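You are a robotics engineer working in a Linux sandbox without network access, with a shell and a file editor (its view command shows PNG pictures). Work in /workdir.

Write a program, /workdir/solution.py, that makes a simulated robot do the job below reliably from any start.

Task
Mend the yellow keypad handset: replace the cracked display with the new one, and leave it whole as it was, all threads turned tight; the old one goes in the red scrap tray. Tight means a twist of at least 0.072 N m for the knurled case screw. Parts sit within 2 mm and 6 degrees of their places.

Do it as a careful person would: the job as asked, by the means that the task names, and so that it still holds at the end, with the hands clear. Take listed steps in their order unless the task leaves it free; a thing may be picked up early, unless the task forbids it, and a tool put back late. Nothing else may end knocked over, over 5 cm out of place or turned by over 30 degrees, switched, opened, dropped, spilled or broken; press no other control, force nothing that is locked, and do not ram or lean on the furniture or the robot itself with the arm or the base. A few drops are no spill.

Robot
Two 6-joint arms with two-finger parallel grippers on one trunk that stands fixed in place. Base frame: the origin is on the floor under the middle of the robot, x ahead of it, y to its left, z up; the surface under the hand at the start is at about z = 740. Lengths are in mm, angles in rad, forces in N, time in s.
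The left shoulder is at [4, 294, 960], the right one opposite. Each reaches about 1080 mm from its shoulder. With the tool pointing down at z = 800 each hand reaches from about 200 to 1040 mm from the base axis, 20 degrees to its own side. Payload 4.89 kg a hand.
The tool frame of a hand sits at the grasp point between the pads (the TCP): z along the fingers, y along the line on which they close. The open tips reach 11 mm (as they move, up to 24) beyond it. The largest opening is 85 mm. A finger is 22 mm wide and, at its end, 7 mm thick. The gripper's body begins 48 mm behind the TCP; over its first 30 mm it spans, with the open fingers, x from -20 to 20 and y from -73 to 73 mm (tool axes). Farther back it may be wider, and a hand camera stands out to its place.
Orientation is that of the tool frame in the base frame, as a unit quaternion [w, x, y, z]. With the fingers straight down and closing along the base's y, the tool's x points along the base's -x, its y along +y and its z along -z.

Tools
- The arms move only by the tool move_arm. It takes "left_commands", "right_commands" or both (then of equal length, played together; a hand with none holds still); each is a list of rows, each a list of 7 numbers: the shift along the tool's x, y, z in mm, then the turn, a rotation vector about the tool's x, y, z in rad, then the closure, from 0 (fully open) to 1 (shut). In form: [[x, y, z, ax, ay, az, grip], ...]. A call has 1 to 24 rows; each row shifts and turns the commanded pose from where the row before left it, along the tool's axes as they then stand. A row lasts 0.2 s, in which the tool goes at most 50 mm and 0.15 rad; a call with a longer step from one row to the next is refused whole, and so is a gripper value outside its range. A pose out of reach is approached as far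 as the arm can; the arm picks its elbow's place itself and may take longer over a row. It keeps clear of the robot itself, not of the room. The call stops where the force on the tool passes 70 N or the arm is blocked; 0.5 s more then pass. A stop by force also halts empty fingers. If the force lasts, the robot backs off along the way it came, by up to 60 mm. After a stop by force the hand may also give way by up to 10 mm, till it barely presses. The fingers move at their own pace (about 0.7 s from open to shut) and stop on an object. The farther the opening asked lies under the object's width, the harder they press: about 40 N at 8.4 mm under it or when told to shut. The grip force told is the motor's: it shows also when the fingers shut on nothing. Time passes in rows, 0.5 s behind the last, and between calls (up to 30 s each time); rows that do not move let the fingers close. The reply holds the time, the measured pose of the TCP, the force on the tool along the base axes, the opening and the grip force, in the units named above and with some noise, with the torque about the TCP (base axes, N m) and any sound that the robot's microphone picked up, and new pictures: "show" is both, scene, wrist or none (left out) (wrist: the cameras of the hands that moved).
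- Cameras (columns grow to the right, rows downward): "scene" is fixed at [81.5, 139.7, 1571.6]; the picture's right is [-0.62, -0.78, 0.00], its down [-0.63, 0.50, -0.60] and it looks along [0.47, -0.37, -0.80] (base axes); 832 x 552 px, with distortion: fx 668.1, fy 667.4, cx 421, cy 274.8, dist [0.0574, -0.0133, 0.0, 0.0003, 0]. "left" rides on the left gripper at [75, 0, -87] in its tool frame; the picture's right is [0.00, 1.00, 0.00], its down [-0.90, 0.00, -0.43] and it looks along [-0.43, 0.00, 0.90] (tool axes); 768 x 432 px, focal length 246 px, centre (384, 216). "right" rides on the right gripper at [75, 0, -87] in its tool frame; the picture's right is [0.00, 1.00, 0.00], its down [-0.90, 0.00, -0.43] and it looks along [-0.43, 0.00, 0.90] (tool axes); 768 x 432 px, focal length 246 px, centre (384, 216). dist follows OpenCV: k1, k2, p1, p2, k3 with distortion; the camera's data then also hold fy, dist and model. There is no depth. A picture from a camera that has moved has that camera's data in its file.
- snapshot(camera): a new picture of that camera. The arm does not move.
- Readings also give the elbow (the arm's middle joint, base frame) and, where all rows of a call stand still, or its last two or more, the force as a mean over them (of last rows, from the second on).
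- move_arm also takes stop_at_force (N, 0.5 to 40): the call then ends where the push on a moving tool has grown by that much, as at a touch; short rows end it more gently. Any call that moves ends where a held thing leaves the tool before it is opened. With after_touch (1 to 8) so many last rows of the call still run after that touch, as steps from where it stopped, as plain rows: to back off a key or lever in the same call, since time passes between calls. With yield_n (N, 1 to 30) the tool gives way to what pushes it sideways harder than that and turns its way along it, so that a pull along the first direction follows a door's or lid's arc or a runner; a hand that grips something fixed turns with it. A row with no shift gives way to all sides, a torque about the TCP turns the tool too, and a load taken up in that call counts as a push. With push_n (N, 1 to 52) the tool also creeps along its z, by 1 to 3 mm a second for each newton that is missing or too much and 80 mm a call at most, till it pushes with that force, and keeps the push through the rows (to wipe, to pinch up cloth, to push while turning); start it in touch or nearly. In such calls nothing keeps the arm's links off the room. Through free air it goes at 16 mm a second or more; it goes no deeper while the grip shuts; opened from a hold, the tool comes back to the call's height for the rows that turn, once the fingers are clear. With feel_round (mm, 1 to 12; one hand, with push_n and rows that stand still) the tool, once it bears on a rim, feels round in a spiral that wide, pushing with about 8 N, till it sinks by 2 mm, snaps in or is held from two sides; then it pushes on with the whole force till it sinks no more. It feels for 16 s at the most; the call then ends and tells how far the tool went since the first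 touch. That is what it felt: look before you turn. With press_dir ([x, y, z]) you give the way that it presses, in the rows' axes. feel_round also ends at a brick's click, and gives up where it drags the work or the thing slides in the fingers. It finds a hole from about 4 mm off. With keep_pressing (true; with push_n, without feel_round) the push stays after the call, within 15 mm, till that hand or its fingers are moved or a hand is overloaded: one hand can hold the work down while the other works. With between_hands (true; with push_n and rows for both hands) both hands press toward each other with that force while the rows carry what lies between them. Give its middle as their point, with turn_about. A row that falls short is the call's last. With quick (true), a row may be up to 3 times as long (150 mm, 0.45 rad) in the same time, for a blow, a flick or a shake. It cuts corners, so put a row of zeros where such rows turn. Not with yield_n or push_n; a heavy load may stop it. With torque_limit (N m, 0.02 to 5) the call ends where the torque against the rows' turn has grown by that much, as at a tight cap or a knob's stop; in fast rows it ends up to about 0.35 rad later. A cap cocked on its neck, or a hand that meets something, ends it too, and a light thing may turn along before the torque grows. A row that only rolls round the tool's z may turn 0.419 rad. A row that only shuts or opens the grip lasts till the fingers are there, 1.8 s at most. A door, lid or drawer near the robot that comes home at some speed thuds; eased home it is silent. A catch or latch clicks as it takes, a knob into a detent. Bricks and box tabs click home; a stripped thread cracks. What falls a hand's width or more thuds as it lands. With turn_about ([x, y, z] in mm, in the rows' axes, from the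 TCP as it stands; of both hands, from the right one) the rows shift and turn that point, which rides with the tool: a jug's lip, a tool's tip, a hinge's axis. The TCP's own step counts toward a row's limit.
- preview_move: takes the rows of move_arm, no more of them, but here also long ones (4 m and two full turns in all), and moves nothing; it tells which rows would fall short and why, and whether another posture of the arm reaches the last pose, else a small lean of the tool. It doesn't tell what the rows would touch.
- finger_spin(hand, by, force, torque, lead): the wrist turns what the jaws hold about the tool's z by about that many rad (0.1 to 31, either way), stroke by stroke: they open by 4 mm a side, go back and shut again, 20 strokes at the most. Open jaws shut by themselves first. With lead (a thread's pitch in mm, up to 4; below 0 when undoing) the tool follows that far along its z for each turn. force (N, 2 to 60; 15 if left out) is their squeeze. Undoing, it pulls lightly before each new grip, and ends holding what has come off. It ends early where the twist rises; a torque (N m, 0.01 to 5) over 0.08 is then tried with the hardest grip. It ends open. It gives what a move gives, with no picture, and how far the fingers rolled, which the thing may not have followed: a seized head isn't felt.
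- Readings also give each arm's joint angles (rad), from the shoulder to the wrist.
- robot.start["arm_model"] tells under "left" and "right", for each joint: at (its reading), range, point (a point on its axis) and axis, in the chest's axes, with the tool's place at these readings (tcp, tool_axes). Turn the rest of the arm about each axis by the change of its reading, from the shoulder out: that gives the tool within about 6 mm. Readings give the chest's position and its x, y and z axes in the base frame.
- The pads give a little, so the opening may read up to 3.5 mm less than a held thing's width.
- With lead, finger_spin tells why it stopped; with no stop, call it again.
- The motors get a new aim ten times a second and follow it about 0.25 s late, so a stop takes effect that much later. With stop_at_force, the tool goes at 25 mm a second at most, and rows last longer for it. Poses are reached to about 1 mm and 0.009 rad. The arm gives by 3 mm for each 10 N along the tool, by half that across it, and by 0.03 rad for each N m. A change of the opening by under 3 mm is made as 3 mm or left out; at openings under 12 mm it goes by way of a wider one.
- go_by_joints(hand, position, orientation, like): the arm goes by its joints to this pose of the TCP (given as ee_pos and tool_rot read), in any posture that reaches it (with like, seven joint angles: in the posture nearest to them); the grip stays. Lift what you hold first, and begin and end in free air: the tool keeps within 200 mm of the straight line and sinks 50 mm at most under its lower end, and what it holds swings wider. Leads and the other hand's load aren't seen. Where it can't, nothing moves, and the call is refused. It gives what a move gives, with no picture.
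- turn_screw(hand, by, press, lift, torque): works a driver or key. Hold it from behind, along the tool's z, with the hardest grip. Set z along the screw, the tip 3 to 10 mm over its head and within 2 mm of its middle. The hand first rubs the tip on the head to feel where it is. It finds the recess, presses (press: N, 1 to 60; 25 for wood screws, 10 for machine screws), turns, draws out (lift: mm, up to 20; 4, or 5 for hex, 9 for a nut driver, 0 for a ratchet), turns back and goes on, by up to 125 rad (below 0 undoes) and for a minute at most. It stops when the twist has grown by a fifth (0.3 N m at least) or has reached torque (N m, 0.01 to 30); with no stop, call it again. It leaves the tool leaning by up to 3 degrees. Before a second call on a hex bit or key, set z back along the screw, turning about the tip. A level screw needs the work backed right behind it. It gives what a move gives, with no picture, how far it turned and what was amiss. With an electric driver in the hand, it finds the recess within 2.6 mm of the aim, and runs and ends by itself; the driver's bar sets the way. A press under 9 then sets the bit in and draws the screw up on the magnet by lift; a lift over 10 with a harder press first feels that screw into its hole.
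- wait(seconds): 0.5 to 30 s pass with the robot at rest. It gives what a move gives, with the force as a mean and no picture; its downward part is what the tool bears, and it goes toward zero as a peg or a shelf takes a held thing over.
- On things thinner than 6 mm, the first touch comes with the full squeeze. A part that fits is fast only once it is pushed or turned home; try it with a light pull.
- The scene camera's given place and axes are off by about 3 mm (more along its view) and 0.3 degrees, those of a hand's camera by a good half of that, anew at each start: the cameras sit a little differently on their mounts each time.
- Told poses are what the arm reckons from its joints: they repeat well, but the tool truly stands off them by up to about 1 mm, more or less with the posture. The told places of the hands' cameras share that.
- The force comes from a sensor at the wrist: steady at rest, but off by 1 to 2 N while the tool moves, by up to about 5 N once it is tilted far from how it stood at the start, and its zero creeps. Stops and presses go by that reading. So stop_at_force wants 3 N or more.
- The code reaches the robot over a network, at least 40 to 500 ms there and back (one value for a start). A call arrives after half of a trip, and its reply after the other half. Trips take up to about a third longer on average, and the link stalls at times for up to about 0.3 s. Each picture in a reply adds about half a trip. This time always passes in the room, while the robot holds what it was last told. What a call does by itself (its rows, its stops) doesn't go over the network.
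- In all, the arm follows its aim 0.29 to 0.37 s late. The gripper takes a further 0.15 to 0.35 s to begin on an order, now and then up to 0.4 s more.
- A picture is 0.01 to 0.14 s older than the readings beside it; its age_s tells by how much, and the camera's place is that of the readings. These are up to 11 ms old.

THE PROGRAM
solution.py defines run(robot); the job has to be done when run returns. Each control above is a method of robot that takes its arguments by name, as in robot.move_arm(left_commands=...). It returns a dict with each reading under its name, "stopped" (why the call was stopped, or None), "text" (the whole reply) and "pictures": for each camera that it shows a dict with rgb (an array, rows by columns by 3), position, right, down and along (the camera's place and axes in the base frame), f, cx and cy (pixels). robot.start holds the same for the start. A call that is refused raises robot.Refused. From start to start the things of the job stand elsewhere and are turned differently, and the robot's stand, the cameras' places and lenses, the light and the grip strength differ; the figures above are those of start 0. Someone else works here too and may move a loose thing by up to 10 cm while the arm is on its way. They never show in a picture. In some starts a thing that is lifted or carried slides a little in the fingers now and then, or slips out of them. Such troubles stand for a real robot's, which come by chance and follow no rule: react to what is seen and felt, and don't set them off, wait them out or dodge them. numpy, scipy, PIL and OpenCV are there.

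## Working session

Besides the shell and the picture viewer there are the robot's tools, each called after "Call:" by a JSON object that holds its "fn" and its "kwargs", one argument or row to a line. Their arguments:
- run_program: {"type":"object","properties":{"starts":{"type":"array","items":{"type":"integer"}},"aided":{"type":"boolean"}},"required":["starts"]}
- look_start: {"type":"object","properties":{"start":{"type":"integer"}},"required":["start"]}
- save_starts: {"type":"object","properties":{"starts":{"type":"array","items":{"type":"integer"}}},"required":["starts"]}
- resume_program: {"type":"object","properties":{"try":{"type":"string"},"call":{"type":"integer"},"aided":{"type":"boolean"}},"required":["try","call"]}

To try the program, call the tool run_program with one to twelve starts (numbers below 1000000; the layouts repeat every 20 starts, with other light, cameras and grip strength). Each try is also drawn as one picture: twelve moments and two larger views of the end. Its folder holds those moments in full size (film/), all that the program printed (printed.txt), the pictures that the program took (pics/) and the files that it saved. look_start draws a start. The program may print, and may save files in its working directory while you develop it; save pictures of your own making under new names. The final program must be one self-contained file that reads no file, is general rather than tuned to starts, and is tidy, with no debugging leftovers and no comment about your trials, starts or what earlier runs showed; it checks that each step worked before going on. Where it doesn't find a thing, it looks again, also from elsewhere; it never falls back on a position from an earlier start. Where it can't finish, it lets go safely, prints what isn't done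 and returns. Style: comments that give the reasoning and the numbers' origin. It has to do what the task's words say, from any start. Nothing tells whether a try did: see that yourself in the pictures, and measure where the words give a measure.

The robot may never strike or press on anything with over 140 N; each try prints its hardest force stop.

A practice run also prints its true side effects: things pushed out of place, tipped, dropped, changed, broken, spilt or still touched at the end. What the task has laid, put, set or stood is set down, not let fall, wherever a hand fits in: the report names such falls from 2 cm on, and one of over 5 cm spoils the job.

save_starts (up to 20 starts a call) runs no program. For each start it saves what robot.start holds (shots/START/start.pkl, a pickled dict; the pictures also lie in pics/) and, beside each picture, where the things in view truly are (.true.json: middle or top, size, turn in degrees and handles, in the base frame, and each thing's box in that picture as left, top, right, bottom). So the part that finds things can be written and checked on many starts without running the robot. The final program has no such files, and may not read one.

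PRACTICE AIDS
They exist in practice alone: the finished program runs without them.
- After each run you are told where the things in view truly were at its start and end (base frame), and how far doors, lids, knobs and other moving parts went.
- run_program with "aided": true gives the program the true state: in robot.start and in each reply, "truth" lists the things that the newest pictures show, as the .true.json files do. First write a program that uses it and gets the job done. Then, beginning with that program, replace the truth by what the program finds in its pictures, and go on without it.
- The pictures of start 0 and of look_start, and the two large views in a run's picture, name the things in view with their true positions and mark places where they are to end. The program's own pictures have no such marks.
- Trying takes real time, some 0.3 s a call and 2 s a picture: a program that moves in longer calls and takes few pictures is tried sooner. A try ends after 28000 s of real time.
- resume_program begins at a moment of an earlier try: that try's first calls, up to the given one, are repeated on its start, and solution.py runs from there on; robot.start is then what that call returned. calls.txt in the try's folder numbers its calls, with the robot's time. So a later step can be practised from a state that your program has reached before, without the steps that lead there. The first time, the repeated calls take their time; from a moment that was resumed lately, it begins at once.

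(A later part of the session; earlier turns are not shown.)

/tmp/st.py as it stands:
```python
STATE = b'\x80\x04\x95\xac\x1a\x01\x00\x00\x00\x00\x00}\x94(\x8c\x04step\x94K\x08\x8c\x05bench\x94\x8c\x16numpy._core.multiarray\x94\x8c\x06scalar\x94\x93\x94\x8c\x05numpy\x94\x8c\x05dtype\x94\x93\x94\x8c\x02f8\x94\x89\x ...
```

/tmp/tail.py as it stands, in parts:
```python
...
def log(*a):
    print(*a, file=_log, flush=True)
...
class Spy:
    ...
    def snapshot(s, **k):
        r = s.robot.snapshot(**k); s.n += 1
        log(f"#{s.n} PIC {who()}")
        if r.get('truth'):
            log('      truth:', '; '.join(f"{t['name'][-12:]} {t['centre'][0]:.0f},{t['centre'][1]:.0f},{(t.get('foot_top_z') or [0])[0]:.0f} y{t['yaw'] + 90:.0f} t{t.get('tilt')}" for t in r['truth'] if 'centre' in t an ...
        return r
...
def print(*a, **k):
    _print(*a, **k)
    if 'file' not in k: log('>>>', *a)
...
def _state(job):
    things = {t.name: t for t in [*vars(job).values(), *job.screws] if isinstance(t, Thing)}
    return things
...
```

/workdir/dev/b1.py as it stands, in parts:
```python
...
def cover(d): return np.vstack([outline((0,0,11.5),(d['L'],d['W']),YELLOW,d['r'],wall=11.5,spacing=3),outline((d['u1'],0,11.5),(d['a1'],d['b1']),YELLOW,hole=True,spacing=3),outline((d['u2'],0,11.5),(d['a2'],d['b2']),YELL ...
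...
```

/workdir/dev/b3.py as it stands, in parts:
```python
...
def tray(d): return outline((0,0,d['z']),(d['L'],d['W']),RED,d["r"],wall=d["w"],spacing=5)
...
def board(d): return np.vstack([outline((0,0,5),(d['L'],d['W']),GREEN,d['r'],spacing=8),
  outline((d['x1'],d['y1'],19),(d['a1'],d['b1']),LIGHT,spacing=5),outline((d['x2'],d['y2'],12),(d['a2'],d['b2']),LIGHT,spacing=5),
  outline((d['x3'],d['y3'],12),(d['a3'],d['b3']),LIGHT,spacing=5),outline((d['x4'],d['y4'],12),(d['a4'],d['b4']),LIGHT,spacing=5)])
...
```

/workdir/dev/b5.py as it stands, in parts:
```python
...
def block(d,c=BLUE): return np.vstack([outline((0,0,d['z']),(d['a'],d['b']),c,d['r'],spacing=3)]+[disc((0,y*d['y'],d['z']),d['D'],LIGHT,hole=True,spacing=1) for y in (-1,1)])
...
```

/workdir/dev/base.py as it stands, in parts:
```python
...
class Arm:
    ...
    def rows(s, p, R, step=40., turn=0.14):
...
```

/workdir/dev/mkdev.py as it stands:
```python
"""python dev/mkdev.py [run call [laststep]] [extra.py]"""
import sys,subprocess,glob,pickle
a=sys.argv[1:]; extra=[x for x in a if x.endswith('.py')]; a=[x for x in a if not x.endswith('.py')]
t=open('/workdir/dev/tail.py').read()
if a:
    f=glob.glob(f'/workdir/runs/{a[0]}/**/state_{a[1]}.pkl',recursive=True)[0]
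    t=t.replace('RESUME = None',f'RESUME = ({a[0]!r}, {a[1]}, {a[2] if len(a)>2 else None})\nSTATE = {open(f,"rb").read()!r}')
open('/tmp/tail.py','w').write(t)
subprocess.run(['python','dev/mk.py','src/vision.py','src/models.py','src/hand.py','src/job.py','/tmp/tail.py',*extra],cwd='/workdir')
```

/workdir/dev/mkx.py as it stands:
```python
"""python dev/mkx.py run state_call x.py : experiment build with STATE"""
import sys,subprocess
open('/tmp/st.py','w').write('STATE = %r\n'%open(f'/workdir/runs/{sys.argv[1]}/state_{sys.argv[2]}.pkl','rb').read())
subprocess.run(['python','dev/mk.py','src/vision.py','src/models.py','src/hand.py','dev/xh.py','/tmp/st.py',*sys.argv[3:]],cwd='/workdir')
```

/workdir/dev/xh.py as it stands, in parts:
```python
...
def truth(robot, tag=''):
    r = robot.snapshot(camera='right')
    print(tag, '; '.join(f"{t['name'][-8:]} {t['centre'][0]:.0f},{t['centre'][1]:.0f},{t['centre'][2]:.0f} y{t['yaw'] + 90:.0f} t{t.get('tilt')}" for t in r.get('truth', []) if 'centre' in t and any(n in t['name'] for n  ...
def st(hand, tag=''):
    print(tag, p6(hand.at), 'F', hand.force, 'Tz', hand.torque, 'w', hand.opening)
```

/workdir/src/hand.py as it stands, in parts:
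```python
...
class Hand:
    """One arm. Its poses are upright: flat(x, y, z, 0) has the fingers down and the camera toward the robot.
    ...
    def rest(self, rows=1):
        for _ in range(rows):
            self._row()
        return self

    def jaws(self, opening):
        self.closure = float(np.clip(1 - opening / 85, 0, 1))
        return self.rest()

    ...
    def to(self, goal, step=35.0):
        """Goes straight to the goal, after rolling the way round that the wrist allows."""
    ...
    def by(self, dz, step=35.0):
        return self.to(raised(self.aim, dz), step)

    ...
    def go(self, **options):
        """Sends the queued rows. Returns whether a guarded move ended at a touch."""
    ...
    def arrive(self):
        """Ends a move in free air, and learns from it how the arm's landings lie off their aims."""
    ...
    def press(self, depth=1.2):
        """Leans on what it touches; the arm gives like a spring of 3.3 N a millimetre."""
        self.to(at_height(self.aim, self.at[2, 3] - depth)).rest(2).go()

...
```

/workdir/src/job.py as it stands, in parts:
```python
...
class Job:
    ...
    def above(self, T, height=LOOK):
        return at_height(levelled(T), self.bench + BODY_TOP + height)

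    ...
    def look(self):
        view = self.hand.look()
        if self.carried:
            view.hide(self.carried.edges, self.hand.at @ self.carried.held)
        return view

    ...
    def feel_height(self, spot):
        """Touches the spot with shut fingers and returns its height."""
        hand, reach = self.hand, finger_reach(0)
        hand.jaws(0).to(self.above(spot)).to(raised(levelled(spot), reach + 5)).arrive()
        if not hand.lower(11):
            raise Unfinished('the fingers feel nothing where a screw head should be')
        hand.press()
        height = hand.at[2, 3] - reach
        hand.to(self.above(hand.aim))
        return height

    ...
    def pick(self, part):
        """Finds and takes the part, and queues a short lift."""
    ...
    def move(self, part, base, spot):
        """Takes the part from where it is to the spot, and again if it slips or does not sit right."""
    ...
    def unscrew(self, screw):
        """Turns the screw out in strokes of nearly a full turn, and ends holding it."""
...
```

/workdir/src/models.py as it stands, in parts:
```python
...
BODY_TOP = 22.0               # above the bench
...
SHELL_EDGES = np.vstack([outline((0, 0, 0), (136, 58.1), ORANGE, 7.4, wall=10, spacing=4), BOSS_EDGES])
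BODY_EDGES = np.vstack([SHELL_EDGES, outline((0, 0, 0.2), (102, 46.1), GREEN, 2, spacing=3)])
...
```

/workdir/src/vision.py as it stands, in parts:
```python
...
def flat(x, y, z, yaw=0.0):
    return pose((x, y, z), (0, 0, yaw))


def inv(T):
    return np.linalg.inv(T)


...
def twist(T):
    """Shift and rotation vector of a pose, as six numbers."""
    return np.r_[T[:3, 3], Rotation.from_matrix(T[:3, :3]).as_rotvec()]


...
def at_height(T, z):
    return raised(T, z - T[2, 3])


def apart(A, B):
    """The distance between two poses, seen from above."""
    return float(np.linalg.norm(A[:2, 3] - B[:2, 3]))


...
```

View /tmp/m.png

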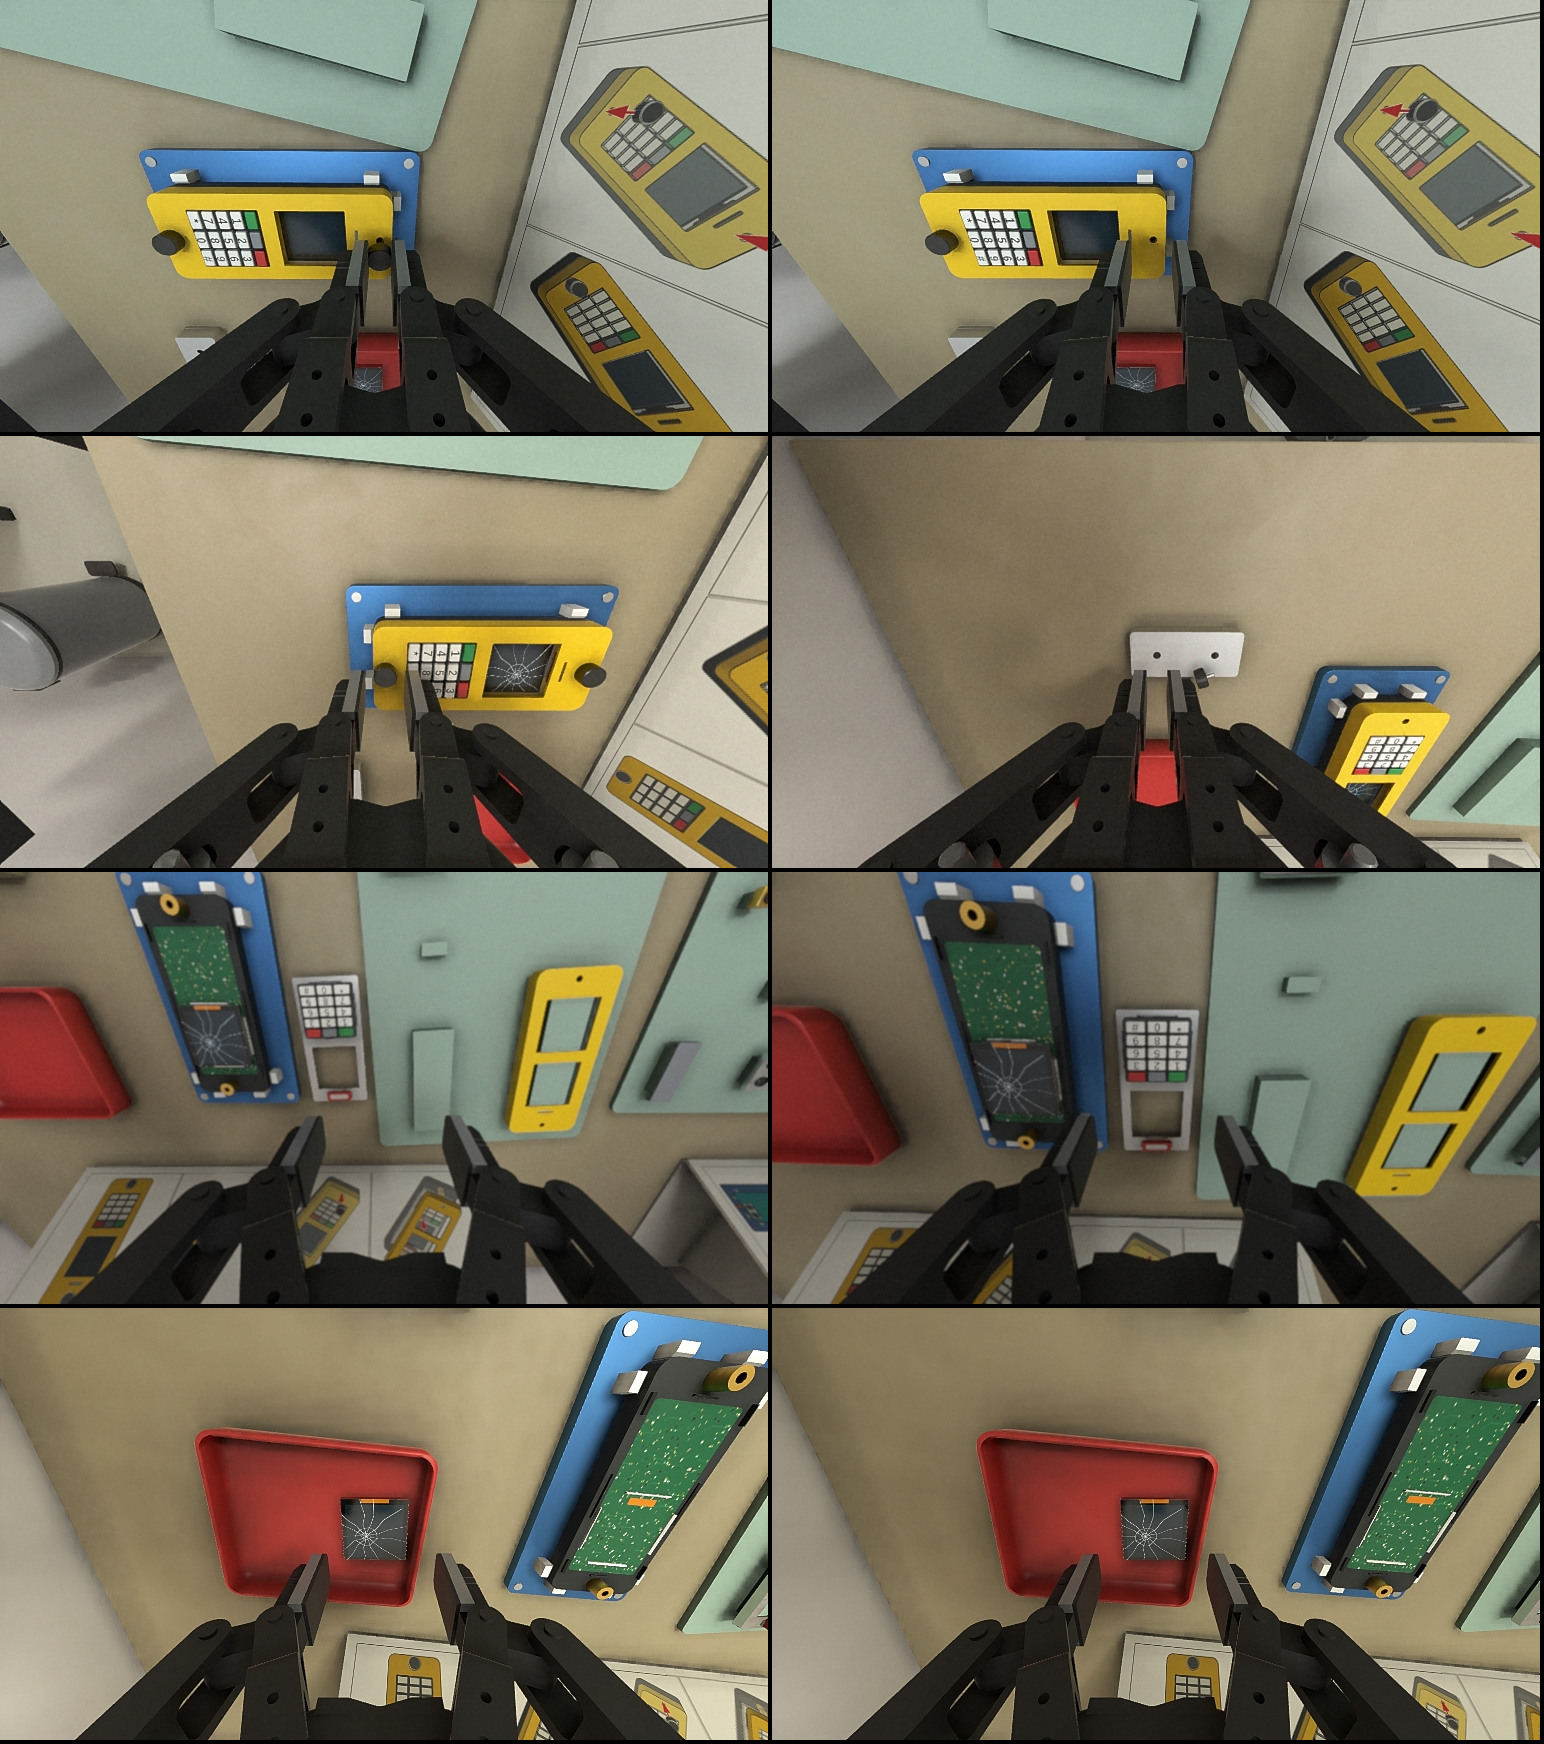

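```bash
cd /workdir; ls runs/047_start52/*.pkl; cat > dev/x_rel.py <<'E'
import pickle
def run(robot):
    S = pickle.loads(STATE)
    hand = Hand(robot, 'right'); hand.mount = S['mount']; hand.closure = 1.0
    st(hand, 'start'); truth(robot, 'held')
    hand.jaws(24.7).go(); st(hand, 'open'); truth(robot, 'open')
    hand.rest(3).go(); truth(robot, 'rest')
    hand.by(7, 15).go(); truth(robot, 'up')
E
python dev/mkx.py 047_start52 $(ls runs/047_start52/*.pkl | sed 's/.*state_//;s/.pkl//' | sort -n | tail -1) dev/x_rel.py
```

```text
runs/047_start52/state_0.pkl
runs/047_start52/state_104.pkl
runs/047_start52/state_116.pkl
runs/047_start52/state_13.pkl
runs/047_start52/state_132.pkl
runs/047_start52/state_144.pkl
runs/047_start52/state_15.pkl
runs/047_start52/state_65.pkl
runs/047_start52/state_91.pkl
```

Call:
{"fn": "resume_program", "kwargs": {
  "try": "047_start52",
  "call": 195,
  "aided": true
}}

```text
start 52: the program ran to its end; ended at 490 s after 7 calls; force stops 0; side effects: none; picture: runs/048_start52/film.png
truly, at the start (base frame, mm): new display middle [397.0, -70.0, 754.0], turned -103.0 degrees; display retainer middle [535.0, -210.0, 765.0], turned -90.0 degrees; keypad middle [507.0, -210.0, 771.0], turned -90.0 degrees; yellow front cover middle [535.0, -210.0, 768.0], turned -90.0 degrees; knurled case screw middle [474.0, -210.0, 774.0], turned -90.0 degrees; knurled case screw middle [596.0, -210.0, 774.0], turned -90.0 degrees; cracked display middle [555.0, -210.0, 764.0], turned -90.0 degrees; red scrap tray top [575.0, -390.0, 744.0], turned -90.0 degrees; spares board middle [508.0, -35.0, 749.0], turned -103.0 degrees; screw block middle [435.0, -360.0, 746.0], turned -90.0 degrees; module bracket middle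 [590.0, 159.0, 754.0], turned -90.0 degrees; zoom camera middle [470.0, 159.0, 754.0], turned -90.0 degrees; lens ring middle [525.0, 211.0, 754.0], turned -90.0 degrees; processor shield middle [415.0, 159.0, 754.0], turned -90.0 degrees; handset body middle [535.0, -210.0, 762.0], turned -90.0 degrees; wide camera middle [470.0, 211.0, 754.0], turned -90.0 degrees
truly, at the end (base frame, mm): new display middle [556.0, -210.0, 764.0], turned -90.0 degrees; display retainer middle [536.0, -210.0, 765.0], turned -90.0 degrees; keypad middle [508.0, -210.0, 771.0], turned -90.0 degrees; earpiece capsule middle [583.0, -210.0, 769.0], turned -90.0 degrees; yellow front cover middle [536.0, -210.0, 768.0], turned -90.0 degrees; knurled case screw middle [475.0, -210.0, 774.0], turned -142.0 degrees; knurled case screw middle [655.0, -382.0, 745.0], turned -138.0 degrees; cracked display middle [576.0, -390.0, 746.0], turned -90.0 degrees; red scrap tray top [575.0, -390.0, 744.0], turned -90.0 degrees; handset body middle [535.0, -210.0, 762.0], turned -90.0 degrees; repair leaflet middle [789.0, -210.0, 873.0], turned -90.0 degrees; red scrap tray middle [575.0, -390.0, 751.0], turned -90.0 degrees; spares board middle [508.0, -35.0, 749.0], turned -103.0 degrees; screw block middle [435.0, -360.0, 746.0], turned -90.0 degrees; radio shield middle [470.0, 315.0, 754.0], turned -90.0 degrees; speaker module middle [415.0, 315.0, 755.0], turned -90.0 degrees
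start [596.40 -209.50 805.90 | 0 9 -1565] F [-1.1  0.3  0.4] Tz 0.0 w 13.7
held  display 555,-210,764 y0 t0; retainer 536,-210,765 y0 t0; nt cover 536,-210,768 y0 t0; se screw 475,-210,774 y-52 t0; se screw 597,-210,781 y-39 t0; set body 535,-210,762 y0 t0
open [596.40 -209.50 806.00 | 0 9 -1565] F [-1.07  0.23  0.42] Tz -0.01 w 24.8
open  display 556,-210,764 y0 t0; retainer 536,-210,765 y0 t0; nt cover 536,-210,768 y0 t0; se screw 475,-210,774 y-52 t0; se screw 665,-376,745 y206 t48; set body 535,-210,762 y0 t0
rest  display 556,-210,764 y0 t0; retainer 536,-210,765 y0 t0; nt cover 536,-210,768 y0 t0; se screw 475,-210,774 y-52 t0; se screw 655,-382,745 y-48 t48; set body 535,-210,762 y0 t0
up  display 556,-210,764 y0 t0; retainer 536,-210,765 y0 t0; nt cover 536,-210,768 y0 t0; se screw 475,-210,774 y-52 t0; se screw 655,-382,745 y-48 t48; set body 535,-210,762 y0 t0
```

```bash
cd /workdir; cat > dev/x_rel.py <<'E'
import pickle
def run(robot):
    S = pickle.loads(STATE)
    hand = Hand(robot, 'right'); hand.mount = S['mount']; hand.closure = 1.0
    st(hand, 'start'); truth(robot, 'held')
    for w in (5, 9, 12, 15):
        hand.jaws(w).go(); st(hand, f'open {w}'); truth(robot, '   ')
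    hand.jaws(24.7).go(); st(hand, 'open'); truth(robot, 'open')
    hand.by(7, 15).go(); truth(robot, 'up')
E
python dev/mkx.py 047_start52 144 dev/x_rel.py
```

```text
(no output)
```

Call:
{"fn": "resume_program", "kwargs": {
  "try": "047_start52",
  "call": 195,
  "aided": true
}}

```text
start 52: the program ran to its end; ended at 497 s after 13 calls; force stops 0; side effects: none; picture: runs/049_start52/film.png
truly, at the start (base frame, mm): new display middle [397.0, -70.0, 754.0], turned -103.0 degrees; display retainer middle [535.0, -210.0, 765.0], turned -90.0 degrees; keypad middle [507.0, -210.0, 771.0], turned -90.0 degrees; yellow front cover middle [535.0, -210.0, 768.0], turned -90.0 degrees; knurled case screw middle [474.0, -210.0, 774.0], turned -90.0 degrees; knurled case screw middle [596.0, -210.0, 774.0], turned -90.0 degrees; cracked display middle [555.0, -210.0, 764.0], turned -90.0 degrees; red scrap tray top [575.0, -390.0, 744.0], turned -90.0 degrees; spares board middle [508.0, -35.0, 749.0], turned -103.0 degrees; screw block middle [435.0, -360.0, 746.0], turned -90.0 degrees; module bracket middle [590.0, 159.0, 754.0], turned -90.0 degrees; zoom camera middle [470.0, 159.0, 754.0], turned -90.0 degrees; lens ring middle [525.0, 211.0, 754.0], turned -90.0 degrees; processor shield middle [415.0, 159.0, 754.0], turned -90.0 degrees; handset body middle [535.0, -210.0, 762.0], turned -90.0 degrees; wide camera middle [470.0, 211.0, 754.0], turned -90.0 degrees
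truly, at the end (base frame, mm): new display middle [555.0, -210.0, 764.0], turned -90.0 degrees; display retainer middle [535.0, -210.0, 765.0], turned -90.0 degrees; keypad middle [508.0, -210.0, 771.0], turned -90.0 degrees; earpiece capsule middle [582.0, -210.0, 769.0], turned -90.0 degrees; yellow front cover middle [536.0, -210.0, 768.0], turned -90.0 degrees; knurled case screw middle [474.0, -210.0, 774.0], turned -142.0 degrees; knurled case screw middle [596.0, -210.0, 778.0], turned -136.0 degrees; cracked display middle [576.0, -390.0, 746.0], turned -90.0 degrees; red scrap tray top [575.0, -390.0, 744.0], turned -90.0 degrees; handset body middle [535.0, -210.0, 762.0], turned -90.0 degrees; repair leaflet middle [789.0, -210.0, 873.0], turned -90.0 degrees; red scrap tray middle [575.0, -390.0, 751.0], turned -90.0 degrees; spares board middle [508.0, -35.0, 749.0], turned -103.0 degrees; screw block middle [435.0, -360.0, 746.0], turned -90.0 degrees; radio shield middle [470.0, 315.0, 754.0], turned -90.0 degrees; speaker module middle [415.0, 315.0, 755.0], turned -90.0 degrees
start [596.40 -209.50 805.90 | 0 9 -1565] F [-1.1  0.3  0.4] Tz 0.0 w 13.7
held  display 555,-210,764 y0 t0; retainer 536,-210,765 y0 t0; nt cover 536,-210,768 y0 t0; se screw 475,-210,774 y-52 t0; se screw 597,-210,781 y-39 t0; set body 535,-210,762 y0 t0
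open 5 [596.40 -209.50 805.90 | 0 9 -1565] F [-1.09  0.23  0.36] Tz -0.01 w 13.7
     display 555,-210,764 y0 t0; retainer 536,-210,765 y0 t0; nt cover 536,-210,768 y0 t0; se screw 475,-210,774 y-52 t0; se screw 596,-210,781 y-39 t0; set body 535,-210,762 y0 t0
open 9 [596.40 -209.50 805.90 | 0 9 -1565] F [-1.11  0.27  0.34] Tz -0.01 w 13.7
     display 555,-210,764 y0 t0; retainer 536,-210,765 y0 t0; nt cover 536,-210,768 y0 t0; se screw 475,-210,774 y-52 t0; se screw 597,-210,781 y-40 t0; set body 535,-210,762 y0 t0
open 12 [595.90 -209.50 806.60 | -2 9 -1565] F [-1.76  0.33  2.38] Tz -0.01 w 21.2
     display 555,-210,764 y0 t0; retainer 535,-210,765 y0 t0; nt cover 536,-210,768 y0 t0; se screw 474,-210,774 y-52 t0; se screw 596,-210,778 y-46 t0; set body 535,-210,762 y0 t0
open 15 [596.50 -209.70 805.90 | -2 9 -1565] F [-0.78  0.36  0.44] Tz -0.01 w 14.8
     display 555,-210,764 y0 t0; retainer 535,-210,765 y0 t0; nt cover 536,-210,768 y0 t0; se screw 474,-210,774 y-52 t0; se screw 596,-210,778 y-46 t0; set body 535,-210,762 y0 t0
open [596.50 -209.70 805.90 | -2 9 -1565] F [-0.74  0.39  0.45] Tz -0.01 w 24.8
open  display 555,-210,764 y0 t0; retainer 535,-210,765 y0 t0; nt cover 536,-210,768 y0 t0; se screw 474,-210,774 y-52 t0; se screw 596,-210,778 y-46 t0; set body 535,-210,762 y0 t0
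up  display 555,-210,764 y0 t0; retainer 535,-210,765 y0 t0; nt cover 536,-210,768 y0 t0; se screw 474,-210,774 y-52 t0; se screw 596,-210,778 y-46 t0; set body 535,-210,762 y0 t0
```

```bash
cd /workdir; cat > dev/x_rel.py <<'E'
import pickle
def run(robot):
    S = pickle.loads(STATE)
    hand = Hand(robot, 'right'); hand.mount = S['mount']; hand.closure = 1.0
    st(hand, 'start'); truth(robot, 'held')
    hand.by(3).rest().go(); st(hand, 'raised')
    hand.jaws(24.7).go(); st(hand, 'open'); truth(robot, 'open')
    hand.by(7, 15).go(); truth(robot, 'up')
E
python dev/mkx.py 047_start52 144 dev/x_rel.py
```

```text
(no output)
```

Call:
{"fn": "resume_program", "kwargs": {
  "try": "047_start52",
  "call": 195,
  "aided": true
}}

```text
start 52: the program ran to its end; ended at 489 s after 6 calls; force stops 0; side effects: none; picture: runs/050_start52/film.png
truly, at the start (base frame, mm): new display middle [397.0, -70.0, 754.0], turned -103.0 degrees; display retainer middle [535.0, -210.0, 765.0], turned -90.0 degrees; keypad middle [507.0, -210.0, 771.0], turned -90.0 degrees; yellow front cover middle [535.0, -210.0, 768.0], turned -90.0 degrees; knurled case screw middle [474.0, -210.0, 774.0], turned -90.0 degrees; knurled case screw middle [596.0, -210.0, 774.0], turned -90.0 degrees; cracked display middle [555.0, -210.0, 764.0], turned -90.0 degrees; red scrap tray top [575.0, -390.0, 744.0], turned -90.0 degrees; spares board middle [508.0, -35.0, 749.0], turned -103.0 degrees; screw block middle [435.0, -360.0, 746.0], turned -90.0 degrees; module bracket middle [590.0, 159.0, 754.0], turned -90.0 degrees; zoom camera middle [470.0, 159.0, 754.0], turned -90.0 degrees; lens ring middle [525.0, 211.0, 754.0], turned -90.0 degrees; processor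 shield middle [415.0, 159.0, 754.0], turned -90.0 degrees; handset body middle [535.0, -210.0, 762.0], turned -90.0 degrees; wide camera middle [470.0, 211.0, 754.0], turned -90.0 degrees
truly, at the end (base frame, mm): new display middle [555.0, -210.0, 764.0], turned -90.0 degrees; display retainer middle [536.0, -210.0, 765.0], turned -90.0 degrees; keypad middle [508.0, -210.0, 771.0], turned -90.0 degrees; earpiece capsule middle [583.0, -210.0, 769.0], turned -90.0 degrees; yellow front cover middle [536.0, -210.0, 768.0], turned -90.0 degrees; knurled case screw middle [474.0, -210.0, 774.0], turned -142.0 degrees; knurled case screw middle [596.0, -210.0, 778.0], turned -133.0 degrees; cracked display middle [576.0, -390.0, 746.0], turned -90.0 degrees; red scrap tray top [575.0, -390.0, 744.0], turned -90.0 degrees; handset body middle [535.0, -210.0, 762.0], turned -90.0 degrees; repair leaflet middle [789.0, -210.0, 873.0], turned -90.0 degrees; red scrap tray middle [575.0, -390.0, 751.0], turned -90.0 degrees; spares board middle [508.0, -35.0, 749.0], turned -103.0 degrees; screw block middle [435.0, -360.0, 746.0], turned -90.0 degrees; radio shield middle [470.0, 315.0, 754.0], turned -90.0 degrees; speaker module middle [415.0, 315.0, 755.0], turned -90.0 degrees
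start [596.40 -209.50 805.90 | 0 9 -1565] F [-1.1  0.3  0.4] Tz 0.0 w 13.7
held  display 555,-210,764 y0 t0; retainer 536,-210,765 y0 t0; nt cover 536,-210,768 y0 t0; se screw 475,-210,774 y-52 t0; se screw 597,-210,781 y-39 t0; set body 535,-210,762 y0 t0
raised [596.50 -209.60 808.50 | 0 9 -1565] F [-1.2 -0.7  0.3] Tz -0.02 w 13.7
open [596.50 -209.60 808.40 | 0 9 -1565] F [-1.35 -0.57  0.08] Tz -0.01 w 24.8
open  display 555,-210,764 y0 t0; retainer 536,-210,765 y0 t0; nt cover 536,-210,768 y0 t0; se screw 474,-210,774 y-52 t0; se screw 596,-210,778 y-43 t0; set body 535,-210,762 y0 t0
up  display 555,-210,764 y0 t0; retainer 536,-210,765 y0 t0; nt cover 536,-210,768 y0 t0; se screw 474,-210,774 y-52 t0; se screw 596,-210,778 y-43 t0; set body 535,-210,762 y0 t0
```

```bash
cd /workdir; cat > dev/x_drops.py <<'E'
def tr(job, key):
    r = job.robot.robot.snapshot(camera='scene')
    return [t for t in r['truth'] if key in t['name'] and 'centre' in t]
def drop(job, part, goal, share):
    hand = job.hand
    hand.to(at_height(hand.aim @ part.held, job.bench + BODY_TOP + part.carry) @ inv(part.held), 12).go()
    hand.to(job.above(goal, part.carry) @ inv(part.held), 25)
    k = max(0, int(share * len(hand.rows)) - 1)
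    hand.closure = 1 - (part.width + 6) / 85
    for r in hand.rows[k:]: r[6] = hand.closure
    try: hand.rest(3).go()
    except Mishap as m: print(m)
    job.carried = None
    hand.jaws(85).to(job.above(hand.aim, 100)).rest(5).go()
def survey_fallen(job, part, key):
    hand = job.hand
    x, y = hand.aim[:2, 3]
    hand.to(job.above(flat(x, y, 0), 220)).arrive()
    r = job.robot.snapshot(camera='right')
    c = [t for t in r['truth'] if key in t['name'] and 'centre' in t]
    if key == 'case screw':
        c = [t for t in c if apart(flat(*t['centre']), part.twin.at) > 8]
    if not c: print('LOST', part.name); return
    t = c[0]; x, y, z = t['centre']
    print('FALLEN', part.name, job.robot.n, t, 'H', twist(job.handset.at)[[0, 1, 5]])
    part.at = flat(x, y, z)
    rng = np.random.default_rng(int(x * y) % 1000)
    hand.to(job.above(flat(x + rng.uniform(-40, 40), y + rng.uniform(-40, 40), 0), 100)).arrive(); job.look()
    x, y = x + rng.uniform(-2, 2), y + rng.uniform(-2, 2)
    for yaw in (np.pi / 2, -np.pi / 2, 0):
        hand.to(job.above(flat(x, y, 0, yaw))).arrive(); job.look()
def run(robot):
    robot = Spy(robot)
    job = Job(robot)
    seed = int(abs(sum(robot.start['right_ee_pos']) * 1000 + robot.start['pictures']['scene']['rgb'].sum()))
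    rng = np.random.default_rng(seed)
    steps = job.steps()
    steps[0][1](); steps[1][1]()
    pickle.dump(dict(bench=job.bench, mount=job.hand.mount, things={n: (t.at, t.edges) for n, t in _state(job).items()}), open('state_999.pkl', 'wb'))
    try:
        for s in job.screws:
            job.unscrew(s)
            drop(job, s, job.block.at, rng.uniform(0, 1))
            survey_fallen(job, s, 'case screw')
        kind = rng.integers(3)
        if kind == 0:
            job.pick(job.cover); drop(job, job.cover, job.board.at @ job.cover.stand, rng.uniform(0.1, 0.8)); survey_fallen(job, job.cover, 'cover')
            return
        job.move(job.cover, job.board, job.cover.stand); job.handset.edges = SHELL_EDGES
        if kind == 1:
            job.pick(job.retainer); drop(job, job.retainer, job.board.at @ job.retainer.stand, rng.uniform(0.1, 0.8)); survey_fallen(job, job.retainer, 'retainer')
        else:
            job.move(job.retainer, job.board, job.retainer.stand)
        job.handset.edges = BODY_EDGES
        job.pick(job.old); drop(job, job.old, job.tray.at, rng.uniform(0.1, 0.7)); survey_fallen(job, job.old, 'cracked')
        if kind == 2:
            job.pick(job.new); drop(job, job.new, job.handset.at @ job.new.seat, rng.uniform(0.2, 0.9)); survey_fallen(job, job.new, 'new display')
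    except (Mishap, Unfinished) as m:
        print('ended', m)
E
sed -i "s/^            print('   put'.*//; s/^        print('   \(sits\|enter\|stands\|insert\|lies\)'\(.*\)/        log('   \1'\2/" src/job.py; python - <<'E'
s=open('/workdir/src/job.py').read()
s=s.replace("            hand.press()\n\n            # Higher","            hand.press()\n            log('   put', part.name, twist(inv(goal) @ hand.at))\n            # Higher")
open('/workdir/src/job.py','w').write(s)
E
grep -n "log(" src/job.py; python dev/mkdev.py dev/x_drops.py
```

```text
279:            log('   put', part.name, twist(inv(goal) @ hand.at))
309:        log('   sits', part.name, off[:3], off[3:] * 1000)
356:        log('   stands', twist(inv(screw.at) @ T)[:3], share)
401:        log('   enter', twist(gripped)[:3], twist(seen)[:3], twist(screw.held)[:3])
455:        log('   insert', twist(screw.held)[:3])
538:        log('   lies', twist(inv(handset.at) @ T)[:3], twist(T)[3:] * 1000, share, tab)
```

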